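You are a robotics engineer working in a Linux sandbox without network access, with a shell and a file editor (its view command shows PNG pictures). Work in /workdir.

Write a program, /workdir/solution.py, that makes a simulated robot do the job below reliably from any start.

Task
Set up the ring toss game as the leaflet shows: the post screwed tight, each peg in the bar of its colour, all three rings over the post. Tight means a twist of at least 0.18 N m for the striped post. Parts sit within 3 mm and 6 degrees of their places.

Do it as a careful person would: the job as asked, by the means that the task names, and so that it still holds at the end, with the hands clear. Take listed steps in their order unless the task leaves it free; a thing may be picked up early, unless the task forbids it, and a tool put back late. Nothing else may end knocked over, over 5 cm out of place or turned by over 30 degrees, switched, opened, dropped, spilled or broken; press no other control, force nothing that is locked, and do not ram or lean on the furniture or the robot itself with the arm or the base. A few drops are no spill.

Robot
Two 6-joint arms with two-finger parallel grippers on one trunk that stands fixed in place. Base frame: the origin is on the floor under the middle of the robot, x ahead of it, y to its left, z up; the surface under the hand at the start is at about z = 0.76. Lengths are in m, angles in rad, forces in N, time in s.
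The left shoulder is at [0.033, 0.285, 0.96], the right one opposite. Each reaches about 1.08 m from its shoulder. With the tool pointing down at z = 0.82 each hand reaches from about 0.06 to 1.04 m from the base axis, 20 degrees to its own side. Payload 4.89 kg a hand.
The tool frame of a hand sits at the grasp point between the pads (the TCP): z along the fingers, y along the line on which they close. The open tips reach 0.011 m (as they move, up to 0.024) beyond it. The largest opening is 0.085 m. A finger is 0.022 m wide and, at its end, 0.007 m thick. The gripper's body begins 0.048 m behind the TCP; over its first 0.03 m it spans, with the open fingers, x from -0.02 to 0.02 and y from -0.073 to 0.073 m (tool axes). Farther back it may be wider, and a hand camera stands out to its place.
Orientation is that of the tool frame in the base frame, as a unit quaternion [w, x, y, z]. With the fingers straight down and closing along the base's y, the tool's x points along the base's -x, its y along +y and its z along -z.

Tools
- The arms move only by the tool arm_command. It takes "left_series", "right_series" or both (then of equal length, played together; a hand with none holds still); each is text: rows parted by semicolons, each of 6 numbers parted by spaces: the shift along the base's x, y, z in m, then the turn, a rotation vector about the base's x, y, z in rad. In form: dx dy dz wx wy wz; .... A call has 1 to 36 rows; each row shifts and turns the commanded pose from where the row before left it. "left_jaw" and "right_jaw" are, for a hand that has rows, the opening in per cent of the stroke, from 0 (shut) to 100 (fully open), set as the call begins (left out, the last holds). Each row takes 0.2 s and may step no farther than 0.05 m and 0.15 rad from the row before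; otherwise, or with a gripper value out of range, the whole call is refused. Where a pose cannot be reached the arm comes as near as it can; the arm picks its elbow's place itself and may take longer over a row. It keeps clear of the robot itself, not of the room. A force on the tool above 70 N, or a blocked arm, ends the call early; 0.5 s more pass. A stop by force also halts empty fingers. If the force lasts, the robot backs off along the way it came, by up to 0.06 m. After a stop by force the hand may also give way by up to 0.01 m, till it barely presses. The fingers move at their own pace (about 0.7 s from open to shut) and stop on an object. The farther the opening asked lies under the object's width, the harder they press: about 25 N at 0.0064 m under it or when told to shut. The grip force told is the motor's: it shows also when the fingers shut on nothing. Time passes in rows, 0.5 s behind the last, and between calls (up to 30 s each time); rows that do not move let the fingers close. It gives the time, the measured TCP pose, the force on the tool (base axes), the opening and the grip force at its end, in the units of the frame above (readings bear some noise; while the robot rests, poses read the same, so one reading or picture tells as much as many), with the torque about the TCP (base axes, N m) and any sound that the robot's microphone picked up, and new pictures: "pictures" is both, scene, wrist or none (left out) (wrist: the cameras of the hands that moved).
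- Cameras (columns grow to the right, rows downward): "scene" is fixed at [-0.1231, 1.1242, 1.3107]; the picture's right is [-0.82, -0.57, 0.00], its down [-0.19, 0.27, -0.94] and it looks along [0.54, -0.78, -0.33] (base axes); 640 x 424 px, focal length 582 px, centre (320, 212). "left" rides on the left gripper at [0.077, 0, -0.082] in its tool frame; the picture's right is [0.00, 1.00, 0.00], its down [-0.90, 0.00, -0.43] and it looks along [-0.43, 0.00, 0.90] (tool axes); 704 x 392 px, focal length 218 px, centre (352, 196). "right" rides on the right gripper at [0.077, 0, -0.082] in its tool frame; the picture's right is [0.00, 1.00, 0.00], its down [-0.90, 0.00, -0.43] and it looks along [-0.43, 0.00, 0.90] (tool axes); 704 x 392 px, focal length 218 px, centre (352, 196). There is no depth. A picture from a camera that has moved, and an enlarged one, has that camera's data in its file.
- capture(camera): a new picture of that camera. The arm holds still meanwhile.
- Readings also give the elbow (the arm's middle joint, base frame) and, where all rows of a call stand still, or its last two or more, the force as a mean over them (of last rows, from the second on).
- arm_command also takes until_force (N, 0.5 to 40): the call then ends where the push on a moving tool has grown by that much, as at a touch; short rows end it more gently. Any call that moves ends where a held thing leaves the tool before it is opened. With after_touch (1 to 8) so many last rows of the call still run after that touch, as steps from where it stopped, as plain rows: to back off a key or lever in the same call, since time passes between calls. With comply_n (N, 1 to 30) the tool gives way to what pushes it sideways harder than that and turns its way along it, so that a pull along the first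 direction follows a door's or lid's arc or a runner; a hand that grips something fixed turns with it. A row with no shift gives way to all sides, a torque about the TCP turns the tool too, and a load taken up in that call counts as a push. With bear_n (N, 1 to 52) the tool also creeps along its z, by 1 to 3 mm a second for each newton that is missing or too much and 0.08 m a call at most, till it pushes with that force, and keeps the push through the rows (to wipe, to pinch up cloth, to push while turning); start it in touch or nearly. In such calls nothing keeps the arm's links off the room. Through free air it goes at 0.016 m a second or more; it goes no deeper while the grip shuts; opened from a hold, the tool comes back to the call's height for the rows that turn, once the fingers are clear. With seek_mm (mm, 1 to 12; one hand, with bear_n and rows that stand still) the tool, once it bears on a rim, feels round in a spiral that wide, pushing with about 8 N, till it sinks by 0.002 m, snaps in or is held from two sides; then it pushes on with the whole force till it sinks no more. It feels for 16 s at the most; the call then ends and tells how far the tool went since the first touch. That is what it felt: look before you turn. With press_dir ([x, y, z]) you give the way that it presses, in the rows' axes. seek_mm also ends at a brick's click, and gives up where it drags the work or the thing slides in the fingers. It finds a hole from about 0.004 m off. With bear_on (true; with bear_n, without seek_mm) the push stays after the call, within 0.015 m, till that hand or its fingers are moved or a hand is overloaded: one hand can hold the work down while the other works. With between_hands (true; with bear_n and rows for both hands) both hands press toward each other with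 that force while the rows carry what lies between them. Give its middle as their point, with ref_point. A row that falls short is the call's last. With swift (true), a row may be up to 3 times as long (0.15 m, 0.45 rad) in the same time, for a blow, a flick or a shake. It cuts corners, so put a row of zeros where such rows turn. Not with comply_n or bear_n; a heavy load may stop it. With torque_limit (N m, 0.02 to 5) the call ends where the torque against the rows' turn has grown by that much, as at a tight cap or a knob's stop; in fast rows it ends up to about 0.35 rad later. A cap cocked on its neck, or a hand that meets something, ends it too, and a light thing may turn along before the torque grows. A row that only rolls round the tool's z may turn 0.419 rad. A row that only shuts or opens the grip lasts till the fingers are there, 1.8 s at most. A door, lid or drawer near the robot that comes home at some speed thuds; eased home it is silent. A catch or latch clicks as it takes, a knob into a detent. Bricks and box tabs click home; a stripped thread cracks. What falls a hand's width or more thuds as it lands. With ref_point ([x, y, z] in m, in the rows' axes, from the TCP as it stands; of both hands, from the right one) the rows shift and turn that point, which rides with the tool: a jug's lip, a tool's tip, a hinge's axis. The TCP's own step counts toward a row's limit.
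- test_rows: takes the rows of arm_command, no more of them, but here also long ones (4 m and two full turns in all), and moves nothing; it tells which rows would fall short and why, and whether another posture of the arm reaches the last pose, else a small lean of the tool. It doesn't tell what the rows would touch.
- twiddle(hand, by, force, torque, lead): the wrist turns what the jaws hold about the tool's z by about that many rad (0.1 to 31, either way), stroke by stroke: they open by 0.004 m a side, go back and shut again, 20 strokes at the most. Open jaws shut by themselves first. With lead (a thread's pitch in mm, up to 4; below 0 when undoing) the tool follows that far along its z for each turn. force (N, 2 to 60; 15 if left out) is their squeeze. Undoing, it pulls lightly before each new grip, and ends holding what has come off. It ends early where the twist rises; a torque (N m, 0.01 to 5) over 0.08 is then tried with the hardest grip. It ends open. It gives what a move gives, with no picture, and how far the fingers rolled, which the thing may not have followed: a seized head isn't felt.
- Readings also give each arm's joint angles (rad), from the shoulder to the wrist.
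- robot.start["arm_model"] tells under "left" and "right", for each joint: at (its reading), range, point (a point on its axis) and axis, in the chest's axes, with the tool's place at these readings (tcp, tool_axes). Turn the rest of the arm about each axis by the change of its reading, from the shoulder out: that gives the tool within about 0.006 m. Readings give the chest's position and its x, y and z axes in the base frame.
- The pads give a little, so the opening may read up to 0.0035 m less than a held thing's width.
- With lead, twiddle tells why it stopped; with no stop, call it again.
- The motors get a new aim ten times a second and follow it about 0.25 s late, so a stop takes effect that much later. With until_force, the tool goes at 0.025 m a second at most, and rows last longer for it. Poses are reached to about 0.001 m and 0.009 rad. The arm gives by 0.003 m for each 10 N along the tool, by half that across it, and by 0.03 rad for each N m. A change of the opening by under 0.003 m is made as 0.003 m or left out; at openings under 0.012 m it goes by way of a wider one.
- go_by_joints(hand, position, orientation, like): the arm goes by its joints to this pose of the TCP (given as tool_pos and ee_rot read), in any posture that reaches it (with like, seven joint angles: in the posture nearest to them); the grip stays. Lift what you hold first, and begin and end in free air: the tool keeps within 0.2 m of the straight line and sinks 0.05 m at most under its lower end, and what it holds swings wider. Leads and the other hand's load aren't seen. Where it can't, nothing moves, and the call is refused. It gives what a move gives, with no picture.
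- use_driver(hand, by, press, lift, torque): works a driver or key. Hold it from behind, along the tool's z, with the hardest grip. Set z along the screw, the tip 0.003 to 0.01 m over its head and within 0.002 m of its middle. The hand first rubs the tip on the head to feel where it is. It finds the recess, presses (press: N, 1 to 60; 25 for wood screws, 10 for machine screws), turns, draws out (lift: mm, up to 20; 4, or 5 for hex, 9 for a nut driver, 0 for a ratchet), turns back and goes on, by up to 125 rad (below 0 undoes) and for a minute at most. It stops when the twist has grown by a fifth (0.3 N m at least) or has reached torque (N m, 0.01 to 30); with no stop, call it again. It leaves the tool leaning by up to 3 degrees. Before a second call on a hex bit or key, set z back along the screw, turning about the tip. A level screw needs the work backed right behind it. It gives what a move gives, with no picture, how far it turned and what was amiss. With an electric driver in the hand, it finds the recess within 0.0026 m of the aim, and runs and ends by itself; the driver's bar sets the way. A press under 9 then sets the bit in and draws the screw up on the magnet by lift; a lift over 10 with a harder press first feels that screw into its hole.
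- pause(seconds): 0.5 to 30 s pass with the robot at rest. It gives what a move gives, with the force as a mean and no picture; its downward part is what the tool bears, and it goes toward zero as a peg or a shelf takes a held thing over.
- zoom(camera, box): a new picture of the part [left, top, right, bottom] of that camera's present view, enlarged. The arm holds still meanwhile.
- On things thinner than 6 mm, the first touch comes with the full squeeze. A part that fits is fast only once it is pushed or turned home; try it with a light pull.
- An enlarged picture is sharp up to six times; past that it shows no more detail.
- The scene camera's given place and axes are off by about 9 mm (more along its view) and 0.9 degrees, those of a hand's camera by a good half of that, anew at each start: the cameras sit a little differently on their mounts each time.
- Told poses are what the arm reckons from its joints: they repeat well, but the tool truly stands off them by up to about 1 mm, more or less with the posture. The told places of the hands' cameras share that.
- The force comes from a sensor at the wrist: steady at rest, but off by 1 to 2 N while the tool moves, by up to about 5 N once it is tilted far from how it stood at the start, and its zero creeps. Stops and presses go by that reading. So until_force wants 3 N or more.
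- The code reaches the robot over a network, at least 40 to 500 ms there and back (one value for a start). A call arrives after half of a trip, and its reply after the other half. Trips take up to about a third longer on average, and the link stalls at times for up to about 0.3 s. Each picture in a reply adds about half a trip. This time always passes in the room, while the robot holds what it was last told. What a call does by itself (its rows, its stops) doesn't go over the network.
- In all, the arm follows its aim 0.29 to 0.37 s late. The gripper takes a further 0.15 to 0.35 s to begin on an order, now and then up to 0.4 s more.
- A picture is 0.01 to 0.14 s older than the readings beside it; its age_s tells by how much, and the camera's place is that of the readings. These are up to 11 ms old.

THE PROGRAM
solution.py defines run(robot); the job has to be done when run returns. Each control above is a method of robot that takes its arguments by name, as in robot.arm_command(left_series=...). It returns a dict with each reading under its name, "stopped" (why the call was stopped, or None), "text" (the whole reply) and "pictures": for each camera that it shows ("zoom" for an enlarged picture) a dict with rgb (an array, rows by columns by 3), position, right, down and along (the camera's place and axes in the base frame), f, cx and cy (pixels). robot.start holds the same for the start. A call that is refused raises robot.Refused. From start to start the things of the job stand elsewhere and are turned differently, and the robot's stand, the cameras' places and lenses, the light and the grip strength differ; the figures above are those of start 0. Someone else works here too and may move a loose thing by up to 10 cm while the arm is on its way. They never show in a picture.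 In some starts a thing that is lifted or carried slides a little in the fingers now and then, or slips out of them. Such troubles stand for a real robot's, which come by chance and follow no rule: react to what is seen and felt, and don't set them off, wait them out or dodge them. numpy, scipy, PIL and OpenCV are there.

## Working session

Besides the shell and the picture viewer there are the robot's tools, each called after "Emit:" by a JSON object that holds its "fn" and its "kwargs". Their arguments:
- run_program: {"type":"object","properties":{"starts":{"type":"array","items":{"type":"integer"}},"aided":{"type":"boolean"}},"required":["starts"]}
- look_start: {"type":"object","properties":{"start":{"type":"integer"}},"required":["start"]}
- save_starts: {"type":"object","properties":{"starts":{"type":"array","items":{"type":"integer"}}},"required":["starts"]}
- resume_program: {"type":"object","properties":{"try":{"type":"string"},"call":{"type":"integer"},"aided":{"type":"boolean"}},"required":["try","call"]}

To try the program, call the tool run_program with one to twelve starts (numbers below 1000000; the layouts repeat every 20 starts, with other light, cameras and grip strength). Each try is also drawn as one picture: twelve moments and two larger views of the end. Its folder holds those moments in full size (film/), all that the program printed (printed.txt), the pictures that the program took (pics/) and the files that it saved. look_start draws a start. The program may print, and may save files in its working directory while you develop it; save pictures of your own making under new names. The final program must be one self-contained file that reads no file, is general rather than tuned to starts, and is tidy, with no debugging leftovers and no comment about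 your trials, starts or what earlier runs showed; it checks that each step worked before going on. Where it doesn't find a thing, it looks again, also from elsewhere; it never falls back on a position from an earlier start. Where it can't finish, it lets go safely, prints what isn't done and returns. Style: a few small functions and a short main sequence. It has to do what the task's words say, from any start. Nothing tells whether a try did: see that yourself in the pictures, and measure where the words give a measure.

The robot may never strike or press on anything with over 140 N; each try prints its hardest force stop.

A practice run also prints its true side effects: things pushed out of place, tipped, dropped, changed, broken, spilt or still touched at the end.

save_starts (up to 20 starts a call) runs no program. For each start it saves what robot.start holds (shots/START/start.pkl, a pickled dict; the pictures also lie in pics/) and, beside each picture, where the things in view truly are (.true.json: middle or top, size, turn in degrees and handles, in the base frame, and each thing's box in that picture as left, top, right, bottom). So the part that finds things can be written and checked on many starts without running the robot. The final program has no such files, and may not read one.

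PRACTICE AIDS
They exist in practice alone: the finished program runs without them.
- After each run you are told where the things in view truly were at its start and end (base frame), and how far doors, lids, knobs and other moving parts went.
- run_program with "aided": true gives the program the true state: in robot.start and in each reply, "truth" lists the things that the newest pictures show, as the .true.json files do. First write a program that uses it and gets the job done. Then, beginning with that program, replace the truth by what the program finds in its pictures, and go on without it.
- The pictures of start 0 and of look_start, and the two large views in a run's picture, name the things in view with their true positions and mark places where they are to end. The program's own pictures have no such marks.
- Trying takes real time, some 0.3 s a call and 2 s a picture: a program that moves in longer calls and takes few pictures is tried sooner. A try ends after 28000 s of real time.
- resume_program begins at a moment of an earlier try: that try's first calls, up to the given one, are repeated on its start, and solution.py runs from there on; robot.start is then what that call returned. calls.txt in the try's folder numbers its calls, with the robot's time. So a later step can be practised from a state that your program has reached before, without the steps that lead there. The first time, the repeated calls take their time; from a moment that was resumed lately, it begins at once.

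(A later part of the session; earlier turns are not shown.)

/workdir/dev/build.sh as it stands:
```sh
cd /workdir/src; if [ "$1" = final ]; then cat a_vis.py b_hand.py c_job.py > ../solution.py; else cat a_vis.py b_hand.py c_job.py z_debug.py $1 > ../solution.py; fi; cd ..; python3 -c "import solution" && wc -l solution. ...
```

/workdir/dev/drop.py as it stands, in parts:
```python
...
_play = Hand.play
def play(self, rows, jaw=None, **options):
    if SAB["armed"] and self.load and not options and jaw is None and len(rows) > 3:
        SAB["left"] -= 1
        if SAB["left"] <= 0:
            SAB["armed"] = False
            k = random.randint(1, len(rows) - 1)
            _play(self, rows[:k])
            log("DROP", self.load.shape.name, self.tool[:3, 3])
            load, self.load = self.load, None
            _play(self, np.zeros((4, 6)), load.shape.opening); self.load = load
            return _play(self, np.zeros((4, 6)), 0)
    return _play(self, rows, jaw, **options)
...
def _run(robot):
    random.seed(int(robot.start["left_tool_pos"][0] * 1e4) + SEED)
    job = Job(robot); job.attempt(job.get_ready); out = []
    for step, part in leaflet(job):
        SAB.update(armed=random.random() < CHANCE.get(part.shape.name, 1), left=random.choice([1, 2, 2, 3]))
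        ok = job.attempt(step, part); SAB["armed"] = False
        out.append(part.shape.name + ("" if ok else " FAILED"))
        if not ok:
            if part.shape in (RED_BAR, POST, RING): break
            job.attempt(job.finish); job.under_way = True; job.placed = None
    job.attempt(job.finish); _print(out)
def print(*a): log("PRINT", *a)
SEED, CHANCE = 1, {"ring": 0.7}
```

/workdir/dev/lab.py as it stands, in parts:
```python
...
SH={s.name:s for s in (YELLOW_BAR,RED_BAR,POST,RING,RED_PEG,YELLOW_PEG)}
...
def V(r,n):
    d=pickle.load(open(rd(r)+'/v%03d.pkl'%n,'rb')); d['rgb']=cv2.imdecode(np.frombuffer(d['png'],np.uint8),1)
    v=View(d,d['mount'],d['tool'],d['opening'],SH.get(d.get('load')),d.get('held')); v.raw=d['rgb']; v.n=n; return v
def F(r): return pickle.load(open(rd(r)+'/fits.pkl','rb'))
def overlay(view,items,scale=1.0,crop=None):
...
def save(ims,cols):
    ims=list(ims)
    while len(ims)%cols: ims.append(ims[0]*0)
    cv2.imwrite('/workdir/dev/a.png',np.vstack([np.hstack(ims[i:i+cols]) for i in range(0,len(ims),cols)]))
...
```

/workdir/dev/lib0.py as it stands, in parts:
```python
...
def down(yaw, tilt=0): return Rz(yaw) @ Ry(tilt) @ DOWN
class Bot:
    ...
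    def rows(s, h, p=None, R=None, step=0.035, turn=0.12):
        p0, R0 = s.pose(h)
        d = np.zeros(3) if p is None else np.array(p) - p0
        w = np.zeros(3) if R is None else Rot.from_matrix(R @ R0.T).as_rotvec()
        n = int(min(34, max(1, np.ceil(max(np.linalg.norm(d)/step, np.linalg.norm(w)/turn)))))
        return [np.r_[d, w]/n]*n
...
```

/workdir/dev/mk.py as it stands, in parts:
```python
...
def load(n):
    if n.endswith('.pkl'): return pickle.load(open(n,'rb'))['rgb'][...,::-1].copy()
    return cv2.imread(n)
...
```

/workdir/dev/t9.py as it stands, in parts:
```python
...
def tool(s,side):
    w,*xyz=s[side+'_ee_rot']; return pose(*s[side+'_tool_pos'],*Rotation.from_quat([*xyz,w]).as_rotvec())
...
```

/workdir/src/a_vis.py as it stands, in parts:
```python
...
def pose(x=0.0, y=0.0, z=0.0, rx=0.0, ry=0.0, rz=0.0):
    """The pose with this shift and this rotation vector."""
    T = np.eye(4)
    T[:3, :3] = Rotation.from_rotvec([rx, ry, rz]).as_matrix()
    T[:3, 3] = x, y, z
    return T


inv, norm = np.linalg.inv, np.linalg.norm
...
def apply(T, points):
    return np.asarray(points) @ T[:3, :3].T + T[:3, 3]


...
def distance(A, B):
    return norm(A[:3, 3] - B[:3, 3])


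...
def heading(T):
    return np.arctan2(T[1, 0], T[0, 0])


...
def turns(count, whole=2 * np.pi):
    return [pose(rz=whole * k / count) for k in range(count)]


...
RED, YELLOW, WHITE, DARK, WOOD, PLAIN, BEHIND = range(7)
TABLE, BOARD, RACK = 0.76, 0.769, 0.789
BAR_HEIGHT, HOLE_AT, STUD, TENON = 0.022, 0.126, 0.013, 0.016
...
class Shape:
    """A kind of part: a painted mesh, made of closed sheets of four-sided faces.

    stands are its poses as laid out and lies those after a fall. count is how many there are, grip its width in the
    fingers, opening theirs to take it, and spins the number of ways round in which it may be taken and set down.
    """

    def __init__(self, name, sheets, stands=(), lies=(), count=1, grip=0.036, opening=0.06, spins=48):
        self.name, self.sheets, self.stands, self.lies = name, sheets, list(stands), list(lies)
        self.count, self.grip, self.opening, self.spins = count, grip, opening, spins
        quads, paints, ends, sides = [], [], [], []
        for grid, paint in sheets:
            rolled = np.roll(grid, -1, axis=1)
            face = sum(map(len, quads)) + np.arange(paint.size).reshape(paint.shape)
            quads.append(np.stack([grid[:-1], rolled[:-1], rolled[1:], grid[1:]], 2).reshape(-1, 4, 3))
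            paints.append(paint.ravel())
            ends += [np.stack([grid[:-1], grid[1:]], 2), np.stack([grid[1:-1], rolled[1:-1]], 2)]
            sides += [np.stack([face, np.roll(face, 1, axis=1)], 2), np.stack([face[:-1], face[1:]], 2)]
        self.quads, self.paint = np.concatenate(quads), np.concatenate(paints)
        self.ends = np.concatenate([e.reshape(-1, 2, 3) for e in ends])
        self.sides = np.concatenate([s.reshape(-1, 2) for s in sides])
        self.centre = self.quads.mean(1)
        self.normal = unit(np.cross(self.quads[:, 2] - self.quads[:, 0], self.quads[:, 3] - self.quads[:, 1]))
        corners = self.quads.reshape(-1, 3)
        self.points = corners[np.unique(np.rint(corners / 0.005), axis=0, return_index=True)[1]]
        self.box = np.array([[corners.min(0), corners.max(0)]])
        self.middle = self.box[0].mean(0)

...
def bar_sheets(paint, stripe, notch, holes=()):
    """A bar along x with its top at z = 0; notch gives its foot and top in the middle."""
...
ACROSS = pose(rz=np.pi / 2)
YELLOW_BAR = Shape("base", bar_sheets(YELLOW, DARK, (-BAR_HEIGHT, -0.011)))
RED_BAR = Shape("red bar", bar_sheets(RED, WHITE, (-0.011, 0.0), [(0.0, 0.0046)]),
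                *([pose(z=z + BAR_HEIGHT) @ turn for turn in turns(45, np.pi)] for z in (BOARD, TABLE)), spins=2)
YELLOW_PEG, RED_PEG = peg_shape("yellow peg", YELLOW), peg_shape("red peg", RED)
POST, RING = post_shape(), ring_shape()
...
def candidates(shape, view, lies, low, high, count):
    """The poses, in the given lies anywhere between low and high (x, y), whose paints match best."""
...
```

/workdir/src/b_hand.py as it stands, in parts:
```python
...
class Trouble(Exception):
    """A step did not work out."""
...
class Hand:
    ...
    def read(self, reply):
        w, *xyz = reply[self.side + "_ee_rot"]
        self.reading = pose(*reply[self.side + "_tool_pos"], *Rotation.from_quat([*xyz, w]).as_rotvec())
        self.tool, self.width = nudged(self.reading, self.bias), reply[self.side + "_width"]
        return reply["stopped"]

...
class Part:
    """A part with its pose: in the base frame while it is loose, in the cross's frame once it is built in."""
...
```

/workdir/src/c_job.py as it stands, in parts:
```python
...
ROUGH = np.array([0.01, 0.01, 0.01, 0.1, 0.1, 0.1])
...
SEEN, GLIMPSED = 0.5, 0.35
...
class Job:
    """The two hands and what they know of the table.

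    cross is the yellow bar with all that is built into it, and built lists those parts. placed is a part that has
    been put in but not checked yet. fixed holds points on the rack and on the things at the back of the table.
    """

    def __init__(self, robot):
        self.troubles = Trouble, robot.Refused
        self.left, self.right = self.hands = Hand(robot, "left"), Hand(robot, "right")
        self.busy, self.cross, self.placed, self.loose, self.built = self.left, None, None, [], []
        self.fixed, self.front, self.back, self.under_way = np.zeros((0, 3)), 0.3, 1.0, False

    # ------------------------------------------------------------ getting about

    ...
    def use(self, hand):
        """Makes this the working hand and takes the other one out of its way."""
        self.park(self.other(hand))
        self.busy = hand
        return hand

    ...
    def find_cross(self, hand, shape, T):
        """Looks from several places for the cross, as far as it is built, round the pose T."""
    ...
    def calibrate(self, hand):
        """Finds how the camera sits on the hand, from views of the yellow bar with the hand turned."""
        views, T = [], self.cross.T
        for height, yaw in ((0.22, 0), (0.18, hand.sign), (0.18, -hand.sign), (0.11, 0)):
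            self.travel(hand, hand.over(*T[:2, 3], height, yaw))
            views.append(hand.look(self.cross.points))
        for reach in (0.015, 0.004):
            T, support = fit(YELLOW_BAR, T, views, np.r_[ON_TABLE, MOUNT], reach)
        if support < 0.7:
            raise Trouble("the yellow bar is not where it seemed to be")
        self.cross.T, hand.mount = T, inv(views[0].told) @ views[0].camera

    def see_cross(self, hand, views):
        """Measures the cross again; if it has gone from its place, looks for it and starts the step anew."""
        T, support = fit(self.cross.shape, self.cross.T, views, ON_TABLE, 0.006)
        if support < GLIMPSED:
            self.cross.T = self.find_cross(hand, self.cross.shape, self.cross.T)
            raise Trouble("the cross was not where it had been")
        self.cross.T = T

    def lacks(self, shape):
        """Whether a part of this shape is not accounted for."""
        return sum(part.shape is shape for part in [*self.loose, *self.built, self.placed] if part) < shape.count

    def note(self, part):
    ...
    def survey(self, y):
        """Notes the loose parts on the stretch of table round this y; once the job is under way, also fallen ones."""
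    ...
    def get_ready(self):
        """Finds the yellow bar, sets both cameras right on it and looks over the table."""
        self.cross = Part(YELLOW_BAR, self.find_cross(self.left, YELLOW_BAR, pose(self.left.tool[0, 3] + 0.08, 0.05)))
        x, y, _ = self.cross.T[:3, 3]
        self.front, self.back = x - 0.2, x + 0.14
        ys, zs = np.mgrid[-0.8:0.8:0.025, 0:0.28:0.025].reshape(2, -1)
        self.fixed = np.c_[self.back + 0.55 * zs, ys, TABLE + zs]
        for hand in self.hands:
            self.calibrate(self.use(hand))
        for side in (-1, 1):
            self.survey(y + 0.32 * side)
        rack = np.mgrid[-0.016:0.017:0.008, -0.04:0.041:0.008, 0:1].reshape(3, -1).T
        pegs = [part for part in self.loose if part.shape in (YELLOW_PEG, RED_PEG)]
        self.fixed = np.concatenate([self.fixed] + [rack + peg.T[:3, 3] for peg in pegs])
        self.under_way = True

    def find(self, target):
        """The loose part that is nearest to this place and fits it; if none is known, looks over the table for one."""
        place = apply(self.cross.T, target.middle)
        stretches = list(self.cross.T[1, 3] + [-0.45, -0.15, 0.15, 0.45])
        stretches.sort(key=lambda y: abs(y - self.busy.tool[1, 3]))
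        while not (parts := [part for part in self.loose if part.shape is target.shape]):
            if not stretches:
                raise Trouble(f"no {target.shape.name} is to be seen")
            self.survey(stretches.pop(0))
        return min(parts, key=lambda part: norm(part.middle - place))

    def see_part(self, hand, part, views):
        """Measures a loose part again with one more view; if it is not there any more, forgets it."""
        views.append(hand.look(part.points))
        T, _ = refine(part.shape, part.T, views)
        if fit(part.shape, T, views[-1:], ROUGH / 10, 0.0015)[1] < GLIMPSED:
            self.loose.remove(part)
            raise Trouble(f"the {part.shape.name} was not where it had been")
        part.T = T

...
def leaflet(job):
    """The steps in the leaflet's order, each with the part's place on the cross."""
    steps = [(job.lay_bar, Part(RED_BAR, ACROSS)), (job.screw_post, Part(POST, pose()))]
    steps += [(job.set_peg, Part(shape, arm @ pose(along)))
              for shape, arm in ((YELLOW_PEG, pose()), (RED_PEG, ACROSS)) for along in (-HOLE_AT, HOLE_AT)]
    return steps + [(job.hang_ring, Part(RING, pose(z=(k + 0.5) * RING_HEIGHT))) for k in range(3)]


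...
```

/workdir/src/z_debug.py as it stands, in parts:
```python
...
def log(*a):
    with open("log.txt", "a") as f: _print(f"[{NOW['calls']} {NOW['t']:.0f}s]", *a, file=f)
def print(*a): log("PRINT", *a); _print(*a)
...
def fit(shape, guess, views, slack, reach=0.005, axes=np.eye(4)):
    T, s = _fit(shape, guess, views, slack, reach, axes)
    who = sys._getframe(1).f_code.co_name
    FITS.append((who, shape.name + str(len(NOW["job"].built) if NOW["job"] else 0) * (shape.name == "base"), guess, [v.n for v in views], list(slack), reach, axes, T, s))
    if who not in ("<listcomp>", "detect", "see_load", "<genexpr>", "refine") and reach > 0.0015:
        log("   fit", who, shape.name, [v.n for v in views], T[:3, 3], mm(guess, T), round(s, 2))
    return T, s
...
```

```bash
cd /workdir; python3 - <<'E'
def sub(f,a,b):
    f='src/'+f+'.py'; s=open(f).read(); assert s.count(a)==1,(a,s.count(a)); open(f,'w').write(s.replace(a,b))
sub('c_job','''        self.cross = Part(YELLOW_BAR, self.find_cross(self.left, YELLOW_BAR, pose(self.left.tool[0, 3] + 0.08, 0.05)))
        x, y, _ = self.cross.T[:3, 3]
        self.front, self.back = x - 0.2, x + 0.14
        ys, zs = np.mgrid[-0.8:0.8:0.025, 0:0.28:0.025].reshape(2, -1)
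        self.fixed = np.c_[self.back + 0.55 * zs, ys, TABLE + zs]
        for hand in self.hands:
            self.calibrate(self.use(hand))
        for side in (-1, 1):
            self.survey(y + 0.32 * side)
''','''        if not self.cross:
            ahead = pose(self.left.tool[0, 3] + 0.08, 0.05)
            self.cross = Part(YELLOW_BAR, self.find_cross(self.left, YELLOW_BAR, ahead))
            self.front, self.back = self.cross.T[0, 3] + [-0.2, 0.14]
            self.centre = self.cross.T[1, 3]
            ys, zs = np.mgrid[-0.8:0.8:0.025, 0:0.28:0.025].reshape(2, -1)
            self.fixed = np.c_[self.back + 0.55 * zs, ys, TABLE + zs]
        for hand in self.hands:
            self.calibrate(self.use(hand))
        for side in (-1, 1):
            self.survey(self.centre + 0.32 * side)
''')
sub('c_job','''        if support < 0.7:
            raise Trouble("the yellow bar is not where it seemed to be")
        self.cross.T, hand.mount = T, inv(views[0].told) @ views[0].camera
''','''        self.cross.T = T
        self.see_cross(hand, views[-1:])
        if support < 0.7:
            raise Trouble("the views of the yellow bar do not agree")
        hand.mount = inv(views[0].told) @ views[0].camera
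''')
sub('c_job','''        if support < GLIMPSED:
            self.cross.T = self.find_cross''','''        if support < self.cross.shape.least:
            self.cross.T = self.find_cross''')
sub('c_job','ROUGH / 10, 0.0015)[1] < GLIMPSED','ROUGH / 10, 0.0015)[1] < part.shape.least')
sub('c_job','''        self.fixed, self.front, self.back, self.under_way = np.zeros((0, 3)), 0.3, 1.0, False
''','''        self.fixed, self.front, self.back, self.centre, self.under_way = np.zeros((0, 3)), 0.3, 1.0, 0.0, False
''')
sub('c_job','''    been put in but not checked yet. fixed holds points on the rack and on the things at the back of the table.
''','''    been put in but not checked yet. fixed holds points on the rack and on the things at the back of the table.
    The parts lie between x = front and x = back, to both sides of y = centre.
''')
sub('c_job','list(self.cross.T[1, 3] + [-0.45, -0.15, 0.15, 0.45])','[self.centre + dy for dy in (-0.45, -0.15, 0.15, 0.45)]')
sub('a_vis','''    fingers, opening theirs to take it, and spins the number of ways round in which it may be taken and set down.
''','''    fingers, opening theirs to take it, and spins the number of ways round in which it may be taken and set down.
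    least is the share of its edges that a picture has to show for it to count as still there.
''')
sub('a_vis','opening=0.06, spins=48):','opening=0.06, spins=48, least=0.3):')
sub('a_vis','self.count, self.grip, self.opening, self.spins = count, grip, opening, spins','self.count, self.grip, self.opening, self.spins, self.least = count, grip, opening, spins, least')
sub('a_vis','''YELLOW_BAR = Shape("base", bar_sheets(YELLOW, DARK, (-BAR_HEIGHT, -0.011)))
RED_BAR = Shape("red bar", bar_sheets(RED, WHITE, (-0.011, 0.0), [(0.0, 0.0046)]),
                *([pose(z=z + BAR_HEIGHT) @ turn for turn in turns(45, np.pi)] for z in (BOARD, TABLE)), spins=2)
''','''YELLOW_BAR = Shape("base", bar_sheets(YELLOW, DARK, (-BAR_HEIGHT, -0.011)), least=0.5)
RED_BAR = Shape("red bar", bar_sheets(RED, WHITE, (-0.011, 0.0), [(0.0, 0.0046)]),
                *([pose(z=z + BAR_HEIGHT) @ turn for turn in turns(45, np.pi)] for z in (BOARD, TABLE)),
                spins=2, least=0.5)
''')
E
cat > /tmp/t2.py <<'E'
exec(open('/workdir/dev/lab.py').read().split("if __name__")[0])
import time
for r in ('16/34','16/32','18/52'):
    seen=set()
    for f in F(r):
        if f[0]=='see_cross' and len(f[3])==1:
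            v=V(r,f[3][0])
            if abs(v.tool[2,3]-1.0)<0.01 and f[1] not in seen:
                seen.add(f[1]); T=f[7]; t=time.time(); sh=SH[f[1]]
                lies=[pose(z=TABLE+BAR_HEIGHT,rz=heading(T)-np.pi/2)@turn for turn in turns(45,np.pi)]
                gs=candidates(sh,v,lies,(T[0,3]-0.2,-0.4),(T[0,3]+0.14,0.4),4)
                print(r,f[1],round(f[8],2),[(round(float(s),2),round(float(distance(A,T)*1e3),1)) for A,s in (fit(sh,g,[v],ROUGH,0.006) for g in gs)],round(time.time()-t,1))
E
python3 /tmp/t2.py
```

```text
16/34 base2 0.8 [(0.81, 0.4), (0.25, 14.4), (0.21, 14.0), (0.1, 19.5)] 0.6
16/34 base3 0.79 [(0.78, 0.5), (0.24, 13.9), (0.13, 19.3), (0.18, 27.0)] 0.6
16/34 base4 0.78 [(0.79, 0.2), (0.13, 19.4), (0.11, 16.2), (0.16, 26.1)] 0.7
16/34 base5 0.78 [(0.8, 0.3), (0.09, 19.1), (0.19, 14.1), (0.12, 14.8)] 0.6
16/34 base6 0.76 [(0.67, 0.2), (0.17, 16.7), (0.2, 13.3), (0.11, 19.0)] 0.6
16/34 base7 0.67 [(0.5, 0.4), (0.24, 11.8), (0.13, 14.6), (0.26, 10.9)] 0.7
16/32 base0 0.86 [(0.87, 0.5), (0.18, 14.6), (0.11, 37.2), (0.16, 13.9)] 0.4
16/32 base2 0.82 [(0.81, 0.8), (0.14, 15.9), (0.11, 18.7), (0.23, 13.9)] 0.7
16/32 base3 0.68 [(0.63, 1.2), (0.14, 14.7), (0.07, 47.3), (0.11, 24.1)] 0.6
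16/32 base4 0.78 [(0.64, 0.2), (0.1, 18.7), (0.22, 14.4), (0.16, 22.4)] 0.6
16/32 base5 0.74 [(0.32, 0.8), (0.21, 13.7), (0.2, 13.7), (0.15, 25.4)] 0.6
16/32 base6 0.73 [(0.65, 0.2), (0.16, 14.9), (0.12, 15.4), (0.12, 15.2)] 0.6
16/32 base7 0.68 [(0.3, 0.5), (0.11, 17.9), (0.16, 12.0), (0.11, 18.5)] 0.8
18/52 base0 0.93 [(0.94, 0.3), (0.19, 14.4), (0.15, 56.6), (0.14, 38.3)] 0.5
18/52 base8 0.68 [(0.6, 0.6), (0.16, 15.1), (0.12, 14.9), (0.11, 15.0)] 0.9
```

```bash
cd /workdir; python3 - <<'E'
s=open('/workdir/dev/drop.py').read()
s=s.replace("for step, part in leaflet(job):","for step, part in leaflet(job)[:6]:").replace("left=random.choice([1, 2, 2, 3])","left=1").replace('SEED, CHANCE = 1, {"ring": 0.7}','SEED, CHANCE = 2, {"red bar": 0, "post": 0}')
s=s.replace("len(rows) > 3:","len(rows) > 3 and norm(np.sum(rows, 0)[:2]) > 0.05:").replace("k = random.randint(1, len(rows) - 1)","k = random.randint(1, max(len(rows) - 5, 1))").replace("_play(self, np.zeros((4, 6)), load.shape.opening)","_play(self, rows[k:], 0.032)")
open('/workdir/dev/drop_peg.py','w').write(s)
E
sh dev/build.sh /workdir/dev/drop_peg.py
```

```text
1175 solution.py
```

Emit:
{"fn": "run_program", "kwargs": {"starts": [55,45,51,44,0,8]}}

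```text
start 55: the program ran to its end; ended at 1506 s after 552 calls; force stops 0; side effects: none; picture: runs/019_start55/film.png
truly, at the start (base frame, m): yellow base bar middle [0.656, -0.021, 0.777], turned -90.0 degrees; red cross bar middle [0.647, 0.275, 0.78], turned -51.0 degrees; red peg middle [0.561, -0.285, 0.818], turned -88.0 degrees; yellow peg middle [0.564, -0.351, 0.818], turned -88.0 degrees; yellow peg middle [0.566, -0.417, 0.818], turned -88.0 degrees; red peg middle [0.568, -0.483, 0.818], turned -88.0 degrees; lifebuoy ring middle [0.714, 0.346, 0.777], turned -93.0 degrees; lifebuoy ring middle [0.713, -0.262, 0.777], turned 97.0 degrees; lifebuoy ring middle [0.681, -0.401, 0.777], turned 81.0 degrees; striped post middle [0.577, 0.208, 0.828], turned -93.0 degrees; peg board middle [0.65, -0.381, 0.774], turned -88.0 degrees; bar board middle [0.647, 0.275, 0.771], turned -93.0 degrees; striped menu card middle [0.877, -0.504, 0.799], turned -121.0 degrees
truly, at the end (base frame, m): yellow base bar middle [0.658, -0.024, 0.778], turned -89.0 degrees; red cross bar middle [0.658, -0.024, 0.771], turned 47.0 degrees; red peg middle [0.173, 0.005, 0.056], turned 31.0 degrees; yellow peg middle [0.567, 0.064, 0.812], turned -153.0 degrees; yellow peg middle [0.749, -0.111, 0.812], turned 108.0 degrees; red peg middle [0.572, -0.116, 0.811], turned -84.0 degrees; lifebuoy ring middle [0.714, 0.346, 0.777], turned -93.0 degrees; lifebuoy ring middle [0.7, -0.253, 0.777], turned 98.0 degrees; lifebuoy ring middle [0.674, -0.394, 0.777], turned 83.0 degrees; striped post middle [0.658, -0.024, 0.841], turned -148.0 degrees; peg board middle [0.641, -0.375, 0.774], turned -86.0 degrees; bar board middle [0.647, 0.275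, 0.771], turned -93.0 degrees; wrapped whale biscuit middle [0.847, 0.497, 0.813], turned -54.0 degrees; side plate middle [0.63, 0.69, 0.77], turned -90.0 degrees; wrapped whale biscuit middle [0.849, 0.498, 0.795], turned -56.0 degrees; wrapped lifebuoy biscuit middle [0.849, 0.498, 0.777], turned -57.0 degrees
['red bar', 'post', 'yellow peg', 'yellow peg', 'red peg', 'red peg FAILED']

start 45: the program ran to its end; ended at 1330 s after 528 calls; force stops 0; side effects: toss peg on the floor; picture: runs/019_start45/film.png
truly, at the start (base frame, m): yellow base bar middle [0.747, -0.027, 0.777], turned -91.0 degrees; red cross bar middle [0.739, 0.296, 0.78], turned -48.0 degrees; red peg middle [0.675, -0.224, 0.818], turned -89.0 degrees; yellow peg middle [0.676, -0.29, 0.818], turned -89.0 degrees; yellow peg middle [0.676, -0.356, 0.818], turned -89.0 degrees; red peg middle [0.677, -0.422, 0.818], turned -89.0 degrees; lifebuoy ring middle [0.804, 0.371, 0.777], turned -90.0 degrees; lifebuoy ring middle [0.799, -0.238, 0.777], turned 125.0 degrees; lifebuoy ring middle [0.775, -0.432, 0.777], turned -6.0 degrees; striped post middle [0.673, 0.226, 0.828], turned -90.0 degrees; peg board middle [0.761, -0.322, 0.774], turned -89.0 degrees; bar board middle [0.739, 0.296, 0.771], turned -90.0 degrees
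truly, at the end (base frame, m): yellow base bar middle [0.745, -0.026, 0.778], turned -91.0 degrees; red cross bar middle [0.745, -0.027, 0.771], turned 44.0 degrees; red peg middle [0.654, -0.115, 0.811], turned 100.0 degrees; yellow peg middle [0.549, -0.097, 0.011], turned 178.0 degrees; yellow peg middle [0.658, 0.065, 0.812], turned -46.0 degrees; red peg middle [0.835, 0.061, 0.811], turned -113.0 degrees; lifebuoy ring middle [0.804, 0.371, 0.777], turned -90.0 degrees; lifebuoy ring middle [0.799, -0.238, 0.777], turned 125.0 degrees; lifebuoy ring middle [0.775, -0.432, 0.777], turned -6.0 degrees; striped post middle [0.745, -0.026, 0.841], turned -144.0 degrees; bar board middle [0.739, 0.296, 0.771], turned -90.0 degrees; peg board middle [0.761, -0.322, 0.774], turned -89.0 degrees; side plate middle [0.73, -0.74, 0.77], turned -90.0 degrees; wrapped whale biscuit middle [0.947, 0.547, 0.813], turned -54.0 degrees; wrapped whale biscuit middle [0.95, 0.547, 0.795], turned -56.0 degrees; striped menu card middle [0.977, -0.454, 0.799], turned -121.0 degrees
['red bar', 'post', 'yellow peg', 'yellow peg FAILED', 'red peg', 'red peg']

start 51: the program ran to its end; ended at 1450 s after 609 calls; force stops 0; side effects: none; picture: runs/019_start51/film.png
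truly, at the start (base frame, m): yellow base bar middle [0.614, -0.038, 0.777], turned -80.0 degrees; red cross bar middle [0.612, 0.265, 0.78], turned -48.0 degrees; red peg middle [0.529, -0.264, 0.818], turned -91.0 degrees; yellow peg middle [0.528, -0.33, 0.818], turned -91.0 degrees; yellow peg middle [0.528, -0.396, 0.818], turned -91.0 degrees; red peg middle [0.527, -0.462, 0.818], turned -91.0 degrees; lifebuoy ring middle [0.676, 0.34, 0.777], turned -90.0 degrees; lifebuoy ring middle [0.681, -0.263, 0.777], turned 62.0 degrees; lifebuoy ring middle [0.63, -0.461, 0.777], turned -61.0 degrees; striped post middle [0.546, 0.195, 0.828], turned -90.0 degrees; peg board middle [0.613, -0.364, 0.774], turned -91.0 degrees; striped menu card middle [0.827, -0.504, 0.799], turned -121.0 degrees; wrapped whale biscuit middle [0.904, -0.535, 0.831], turned -119.0 degrees; bar board middle [0.612, 0.265, 0.771], turned -90.0 degrees; wrapped whale biscuit middle [0.904, -0.535, 0.813], turned -119.0 degrees; wrapped lifebuoy biscuit middle [0.844, -0.637, 0.831], turned -119.0 degrees
truly, at the end (base frame, m): yellow base bar middle [0.608, -0.037, 0.778], turned -81.0 degrees; red cross bar middle [0.608, -0.037, 0.771], turned 55.0 degrees; red peg middle [0.457, -0.156, 0.771], turned -178.0 degrees; yellow peg middle [0.47, -0.03, 0.77], turned 132.0 degrees; yellow peg middle [0.505, 0.037, 0.812], turned -43.0 degrees; red peg middle [0.536, -0.14, 0.811], turned -88.0 degrees; lifebuoy ring middle [0.676, 0.34, 0.777], turned -90.0 degrees; lifebuoy ring middle [0.681, -0.263, 0.777], turned 62.0 degrees; lifebuoy ring middle [0.63, -0.461, 0.777], turned -61.0 degrees; striped post middle [0.608, -0.037, 0.841], turned -141.0 degrees; peg board middle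 [0.613, -0.364, 0.774], turned -91.0 degrees; bar board middle [0.612, 0.265, 0.771], turned -90.0 degrees; wrapped whale biscuit middle [0.797, 0.497, 0.813], turned -54.0 degrees; side plate middle [0.58, 0.69, 0.77], turned -90.0 degrees; wrapped whale biscuit middle [0.8, 0.497, 0.795], turned -56.0 degrees; striped menu card middle [0.827, -0.504, 0.799], turned -121.0 degrees
['red bar', 'post', 'yellow peg', 'yellow peg FAILED', 'red peg', 'red peg FAILED']

start 44: the program ran to its end; ended at 1448 s after 567 calls; force stops 0; side effects: none; picture: runs/019_start44/film.png
truly, at the start (base frame, m): yellow base bar middle [0.776, 0.024, 0.777], turned -94.0 degrees; red cross bar middle [0.756, 0.313, 0.78], turned -47.0 degrees; red peg middle [0.669, -0.205, 0.818], turned -89.0 degrees; yellow peg middle [0.67, -0.271, 0.818], turned -89.0 degrees; yellow peg middle [0.67, -0.337, 0.818], turned -89.0 degrees; red peg middle [0.671, -0.403, 0.818], turned -89.0 degrees; lifebuoy ring middle [0.819, 0.388, 0.777], turned -89.0 degrees; lifebuoy ring middle [0.794, -0.275, 0.777], turned 155.0 degrees; lifebuoy ring middle [0.774, -0.401, 0.777], turned -176.0 degrees; striped post middle [0.691, 0.242, 0.828], turned -89.0 degrees; peg board middle [0.755, -0.303, 0.774], turned -89.0 degrees; bar board middle [0.756, 0.313, 0.771], turned -89.0 degrees
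truly, at the end (base frame, m): yellow base bar middle [0.777, 0.023, 0.778], turned -94.0 degrees; red cross bar middle [0.777, 0.023, 0.771], turned 42.0 degrees; red peg middle [0.62, -0.117, 0.771], turned 9.0 degrees; yellow peg middle [0.695, 0.118, 0.812], turned 100.0 degrees; yellow peg middle [0.859, -0.072, 0.812], turned 126.0 degrees; red peg middle [0.683, -0.061, 0.811], turned -93.0 degrees; lifebuoy ring middle [0.819, 0.388, 0.777], turned -89.0 degrees; lifebuoy ring middle [0.794, -0.275, 0.777], turned 155.0 degrees; lifebuoy ring middle [0.774, -0.401, 0.777], turned -176.0 degrees; striped post middle [0.777, 0.023, 0.841], turned -131.0 degrees; peg board middle [0.755, -0.303, 0.774], turned -89.0 degrees; bar board middle [0.756, 0.313, 0.771], turned -89.0 degrees; wrapped whale biscuit middle [0.947, 0.547, 0.813], turned -54.0 degrees; side plate middle [0.73, 0.74, 0.77], turned -90.0 degrees; striped menu card middle [0.977, -0.454, 0.799], turned -121.0 degrees; wrapped whale biscuit middle [1.019, 0.451, 0.831], turned -53.0 degrees
['red bar', 'post', 'yellow peg', 'yellow peg', 'red peg', 'red peg FAILED']

start 0: the program ran to its end; ended at 1141 s after 466 calls; force stops 0; side effects: toss peg on the floor; picture: runs/019_start0/film.png
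truly, at the start (base frame, m): yellow base bar middle [0.64, 0.038, 0.777], turned 171.0 degrees; red cross bar middle [0.642, 0.409, 0.78], turned -49.0 degrees; red peg middle [0.577, -0.166, 0.818], turned -90.0 degrees; yellow peg middle [0.577, -0.232, 0.818], turned -90.0 degrees; yellow peg middle [0.577, -0.298, 0.818], turned -90.0 degrees; red peg middle [0.577, -0.364, 0.818], turned -90.0 degrees; lifebuoy ring middle [0.708, 0.483, 0.777], turned -91.0 degrees; lifebuoy ring middle [0.726, -0.195, 0.777], turned -155.0 degrees; lifebuoy ring middle [0.699, -0.408, 0.776], turned 112.0 degrees; striped post middle [0.574, 0.341, 0.828], turned -91.0 degrees; peg board middle [0.662, -0.265, 0.774], turned -90.0 degrees; striped menu card middle [0.877, -0.404, 0.799], turned -121.0 degrees; wrapped lifebuoy biscuit middle [0.894, -0.537, 0.831], turned -119.0 degrees; bar board middle [0.642, 0.409, 0.771], turned -91.0 degrees; wrapped lifebuoy biscuit middle [0.895, -0.536, 0.813], turned -122.0 degrees; wrapped whale biscuit middle [0.954, -0.435, 0.831], turned -119.0 degrees
truly, at the end (base frame, m): yellow base bar middle [0.64, 0.038, 0.778], turned 171.0 degrees; red cross bar middle [0.64, 0.038, 0.771], turned -54.0 degrees; red peg middle [0.713, -0.064, 0.811], turned 163.0 degrees; yellow peg middle [0.538, -0.035, 0.812], turned -29.0 degrees; yellow peg middle [0.742, 0.112, 0.812], turned -96.0 degrees; red peg middle [0.348, -0.259, 0.011], turned -56.0 degrees; lifebuoy ring middle [0.708, 0.483, 0.777], turned -91.0 degrees; lifebuoy ring middle [0.726, -0.195, 0.777], turned -155.0 degrees; lifebuoy ring middle [0.699, -0.408, 0.776], turned 112.0 degrees; striped post middle [0.64, 0.038, 0.841], turned -112.0 degrees; bar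 board middle [0.642, 0.409, 0.771], turned -91.0 degrees; peg board middle [0.662, -0.265, 0.774], turned -90.0 degrees; side plate middle [0.63, -0.69, 0.77], turned -90.0 degrees; wrapped whale biscuit middle [0.847, 0.597, 0.813], turned -54.0 degrees; side plate middle [0.63, 0.79, 0.77], turned -90.0 degrees; wrapped whale biscuit middle [0.849, 0.598, 0.795], turned -56.0 degrees
['red bar', 'post', 'yellow peg', 'yellow peg', 'red peg', 'red peg FAILED']

start 8: the program ran to its end; ended at 1450 s after 511 calls; force stops 0; side effects: toss peg on the floor; picture: runs/019_start8/film.png
truly, at the start (base frame, m): yellow base bar middle [0.749, 0.048, 0.777], turned 12.0 degrees; red cross bar middle [0.752, 0.349, 0.78], turned -52.0 degrees; red peg middle [0.656, -0.189, 0.818], turned -87.0 degrees; yellow peg middle [0.66, -0.255, 0.818], turned -87.0 degrees; yellow peg middle [0.664, -0.321, 0.818], turned -87.0 degrees; red peg middle [0.668, -0.387, 0.818], turned -87.0 degrees; lifebuoy ring middle [0.82, 0.42, 0.777], turned -94.0 degrees; lifebuoy ring middle [0.733, -0.195, 0.777], turned 95.0 degrees; lifebuoy ring middle [0.829, -0.358, 0.777], turned 90.0 degrees; striped post middle [0.682, 0.283, 0.828], turned -94.0 degrees; bar board middle [0.752, 0.349, 0.771], turned -94.0 degrees; peg board middle [0.747, -0.283, 0.774], turned -87.0 degrees; striped menu card middle [0.994, 0.406, 0.802], turned -55.0 degrees; ring toss leaflet middle [1.02, 0.03, 0.893], turned -90.0 degrees; wrapped whale biscuit middle [1.019, 0.501, 0.831], turned -53.0 degrees; wrapped sailboat biscuit middle [1.086, 0.403, 0.831], turned -54.0 degrees
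truly, at the end (base frame, m): yellow base bar middle [0.749, 0.047, 0.778], turned 10.0 degrees; red cross bar middle [0.749, 0.046, 0.771], turned -34.0 degrees; red peg middle [0.854, -0.024, 0.811], turned -39.0 degrees; yellow peg middle [0.678, -0.057, 0.812], turned -40.0 degrees; red peg middle [0.645, 0.117, 0.811], turned 149.0 degrees; lifebuoy ring middle [0.82, 0.42, 0.777], turned -94.0 degrees; lifebuoy ring middle [0.733, -0.195, 0.777], turned 95.0 degrees; lifebuoy ring middle [0.829, -0.358, 0.777], turned 90.0 degrees; striped post middle [0.749, 0.047, 0.841], turned -120.0 degrees; peg board middle [0.747, -0.283, 0.774], turned -87.0 degrees; bar board middle [0.752, 0.349, 0.771], turned -94.0 degrees; wrapped whale biscuit middle [0.948, 0.597, 0.813], turned -54.0 degrees; side plate middle [0.73, -0.69, 0.77], turned -90.0 degrees; side plate middle [0.73, 0.79, 0.77], turned -90.0 degrees; wrapped whale biscuit middle [0.95, 0.597, 0.795], turned -56.0 degrees; striped menu card middle [0.977, -0.404, 0.799], turned -121.0 degrees
['red bar', 'post', 'yellow peg', 'yellow peg FAILED', 'red peg', 'red peg']
```

```bash
cd /workdir; for s in 55 45 51 44 0 8; do echo == $s; grep -E "PRINT|DROP|lay_anew|END" runs/019_start$s/log.txt | grep -v "slipped out" | sed -E 's/ [0-9]+s\]//; s/PRINT A step failed: //; s/^\[//' | cut -c1-70 | awk '{k=$0; sub(/^[0-9]+ /,"",k); if(k!=p) printf "%s | ", $0; else printf "+"; p=k}'; echo; done
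```

```text
== 55
102 DROP yellow peg [ 0.5651 -0.175   0.9537] | 112 lay_anew right yellow peg   | 168 DROP yellow peg [ 0.5972 -0.3637  0.8702] | 184 something is in the right hand's way. | ++++288 DROP red peg [ 0.5525 -0.2431  0.8695] | 343 no red peg is to be seen. | ++++++++552 END 1743 | 
== 45
107 DROP yellow peg [ 0.6645 -0.0343  0.9535] | 163 no yellow peg is to be seen. | ++++++++382 DROP red peg [ 0.674  -0.2181  0.8692] | 394 lay_anew right red peg   | 398 something is in the right hand's way. | 408 lay_anew right red peg   | 412 something is in the right hand's way. | 422 lay_anew right red peg   | 426 something is in the right hand's way. | 436 lay_anew right red peg   | 492 DROP red peg [ 0.768  -0.1485  0.8921] | 528 END 1439 | 
== 51
103 DROP yellow peg [ 0.5094 -0.0062  0.954 ] | 159 no yellow peg is to be seen. | 176 the yellow peg was not where it had been. | 202 no yellow peg is to be seen. | ++270 the yellow peg was not where it had been. | +308 no yellow peg is to be seen. | +345 DROP red peg [ 0.5312 -0.216   0.8698] | 400 no red peg is to be seen. | ++++++++609 END 1500 | 
== 44
103 DROP yellow peg [ 0.6768 -0.1536  0.9539] | 113 lay_anew right yellow peg   | 146 the yellow peg does not go down into its place. | 178 DROP yellow peg [ 0.8003 -0.1518  0.8686] | 208 no yellow peg is to be seen. | 226 lay_anew right yellow peg   | 270 the yellow peg does not sit well. | 310 DROP red peg [ 0.67   -0.1836  0.8686] | 365 no red peg is to be seen. | ++++++++567 END 1659 | 
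== 0
103 DROP yellow peg [ 0.5659 -0.1733  0.953 ] | 147 DROP yellow peg [ 0.584  -0.2756  0.8939] | 195 DROP red peg [ 0.6564 -0.1049  0.8688] | 207 lay_anew right red peg   | 256 DROP red peg [ 0.5769 -0.3532  0.9377] | 283 no red peg is to be seen. | +++++++466 END 1184 | 
== 8
105 DROP yellow peg [ 0.6738 -0.1261  0.9529] | 139 the yellow peg is not in its place. | 190 no yellow peg is to be seen. | ++++++++409 DROP red peg [ 0.6604 -0.1841  0.869 ] | 421 lay_anew right red peg   | 475 DROP red peg [ 0.6564 -0.0989  0.9381] | 511 END 1474 | 
```

```bash
cd /workdir; grep -n "survey\|part \|grip" runs/019_start51/log.txt | awk -F'[][ ]' '($2>=103 && $2<=180) || ($2>=345 && $2<=402)' | cut -d: -f2- | sed -E 's/ring \[[^]]*\]( tilt [0-9.]+)?;? ?//g' | cut -c1-170 | head -30; echo;  awk '/^\[(3[1-6][0-9]) /' runs/019_start44/log.txt | grep survey | sed -E 's/ring \[[^]]*\]( tilt [0-9.]+)?;? ?//g' | cut -c1-150; python3 - <<'E'
import pickle
for s,lo,hi in (('51',355,402),('44',320,366)):
    L=[l for l in open(f'/workdir/runs/019_start{s}/log.txt') if 'see_cross' in l and lo-25<int(l[1:].split()[0])<hi+25]
    print(s,[l.split('base')[1].split(']')[0]+'@'+l.split()[0] for l in L])
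E
```

```text
[109 390s] survey [0.04] 
[113 398s]    part yellow peg 36 [ 0.5264 -0.3969  0.7898] 0.0 [0.91 0.89]
[113 398s]    grip [ 0.5264 -0.3969  0.8298  0.0001  0.0003  0.     -0.7845] 0.0283
[116 405s]    part yellow peg 37 [ 0.5264 -0.3969  0.7896] 0.0 [0.92 0.88]
[118 409s]    part yellow peg 38 [ 0.5264 -0.3969  0.7895] 0.0 [0.83 0.66]
[144 459s] survey [0.11] 
[149 470s] survey [-0.19] red peg [ 0.528 -0.265  0.82 ]
[154 482s] survey [0.41] 
[159 490s] survey [-0.49] red peg [ 0.528 -0.265  0.82 ]; red peg [ 0.526 -0.462  0.819]
[163 495s] survey [-0.44] red peg [ 0.526 -0.463  0.819]; red peg [ 0.528 -0.264  0.819]
[169 505s] survey [-0.19] red peg [ 0.528 -0.265  0.82 ]
[174 519s] survey [0.11] yellow peg [ 0.474 -0.024  0.772] tilt 1.70
[180 529s] survey [-0.02] red peg [ 0.528 -0.265  0.82 ]
[353 868s] survey [-0.14] 
[357 879s]    part red peg 135 [ 0.5259 -0.4628  0.7899] 0.0 [0.91 0.91]
[357 879s]    grip [ 0.5259 -0.4628  0.8299  0.0001  0.0002  0.      0.0018] 0.0298
[360 883s]    part red peg 136 [ 0.5261 -0.4627  0.789 ] 0.0 [0.87 0.79]
[362 887s]    part red peg 137 [ 0.5262 -0.4626  0.7885] 0.0 [0.79 0.7 ]
[385 924s] survey [-0.19] 
[390 940s] survey [0.11] yellow peg [ 0.473 -0.025  0.772] tilt 1.69
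[395 952s] survey [-0.49] 
[400 960s] survey [0.41] 

[318 944s] survey [-0.06] 
[350 1000s] survey [-0.13] 
[355 1015s] survey [0.17] 
[360 1026s] survey [-0.43] 
[365 1035s] survey [0.47] 
[369 1040s] survey [0.52] 
51 [' [134@[355', ' [138@[368', ' [139@[370', ' [140, 141@[381', ' [152@[406']
44 [' [91, 92@[300', ' [98@[320', ' [102@[333', ' [103@[335', ' [104, 105@[346', ' [116@[371']
```

```bash
cd /workdir; cat > /tmp/t3.py <<'E'
exec(open('/workdir/dev/lab.py').read().split("if __name__")[0])
save([overlay(V(r,n),[]) for r,n in (('19/51',142),('19/51',143),('19/51',144),('19/51',145),('19/44',106),('19/44',107))],2)
for r,n,sh,xy in (('19/51',142,RED_PEG,(0.457,-0.156)),('19/51',144,YELLOW_PEG,(0.47,-0.03)),('19/44',106,RED_PEG,(0.62,-0.117))):
    vs=[V(r,n),V(r,n+1)]; print(r,n,vs[0].tool[:3,3],vs[1].tool[:3,3])
    for v in vs:
        gs=candidates(sh,v,sh.lies,np.array(xy)-0.1,np.array(xy)+0.1,4)
        print([(apply(g,sh.middle).round(3),round(float(fit(sh,g,vs,ROUGH,0.006)[1]),2)) for g in gs])
E
python3 /tmp/t3.py
```

```text
19/51 142 [ 0.616  -0.2364  1.0097] [ 0.616  -0.1366  1.01  ]
[(array([ 0.534, -0.139,  0.81 ]), 0.79), (array([ 0.534, -0.142,  0.774]), 0.17), (array([ 0.543, -0.133,  0.774]), 0.32), (array([ 0.541, -0.146,  0.774]), 0.13)]
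[(array([ 0.544, -0.104,  0.774]), 0.08), (array([ 0.549, -0.137,  0.774]), 0.28), (array([ 0.537, -0.128,  0.774]), 0.19), (array([ 0.555, -0.133,  0.774]), 0.27)]
19/51 144 [0.6151 0.0635 1.0105] [0.616  0.1638 1.0104]
[(array([0.531, 0.016, 0.774]), 0.21), (array([ 0.484, -0.008,  0.774]), 0.18), (array([0.532, 0.024, 0.774]), 0.14), (array([0.526, 0.011, 0.774]), 0.31)]
[(array([0.508, 0.035, 0.81 ]), 0.69), (array([0.496, 0.032, 0.774]), 0.15), (array([0.503, 0.039, 0.774]), 0.07), (array([0.533, 0.012, 0.774]), 0.08)]
19/44 106 [ 0.7854 -0.1774  1.0107] [ 0.7867 -0.0771  1.0092]
[(array([ 0.675, -0.064,  0.774]), 0.09), (array([ 0.691, -0.055,  0.774]), 0.31), (array([ 0.679, -0.061,  0.81 ]), 0.79), (array([ 0.68 , -0.057,  0.774]), 0.15)]
[(array([ 0.682, -0.061,  0.81 ]), 0.78), (array([ 0.694, -0.058,  0.774]), 0.22), (array([ 0.694, -0.037,  0.774]), 0.34), (array([ 0.688, -0.052,  0.774]), 0.16)]
```

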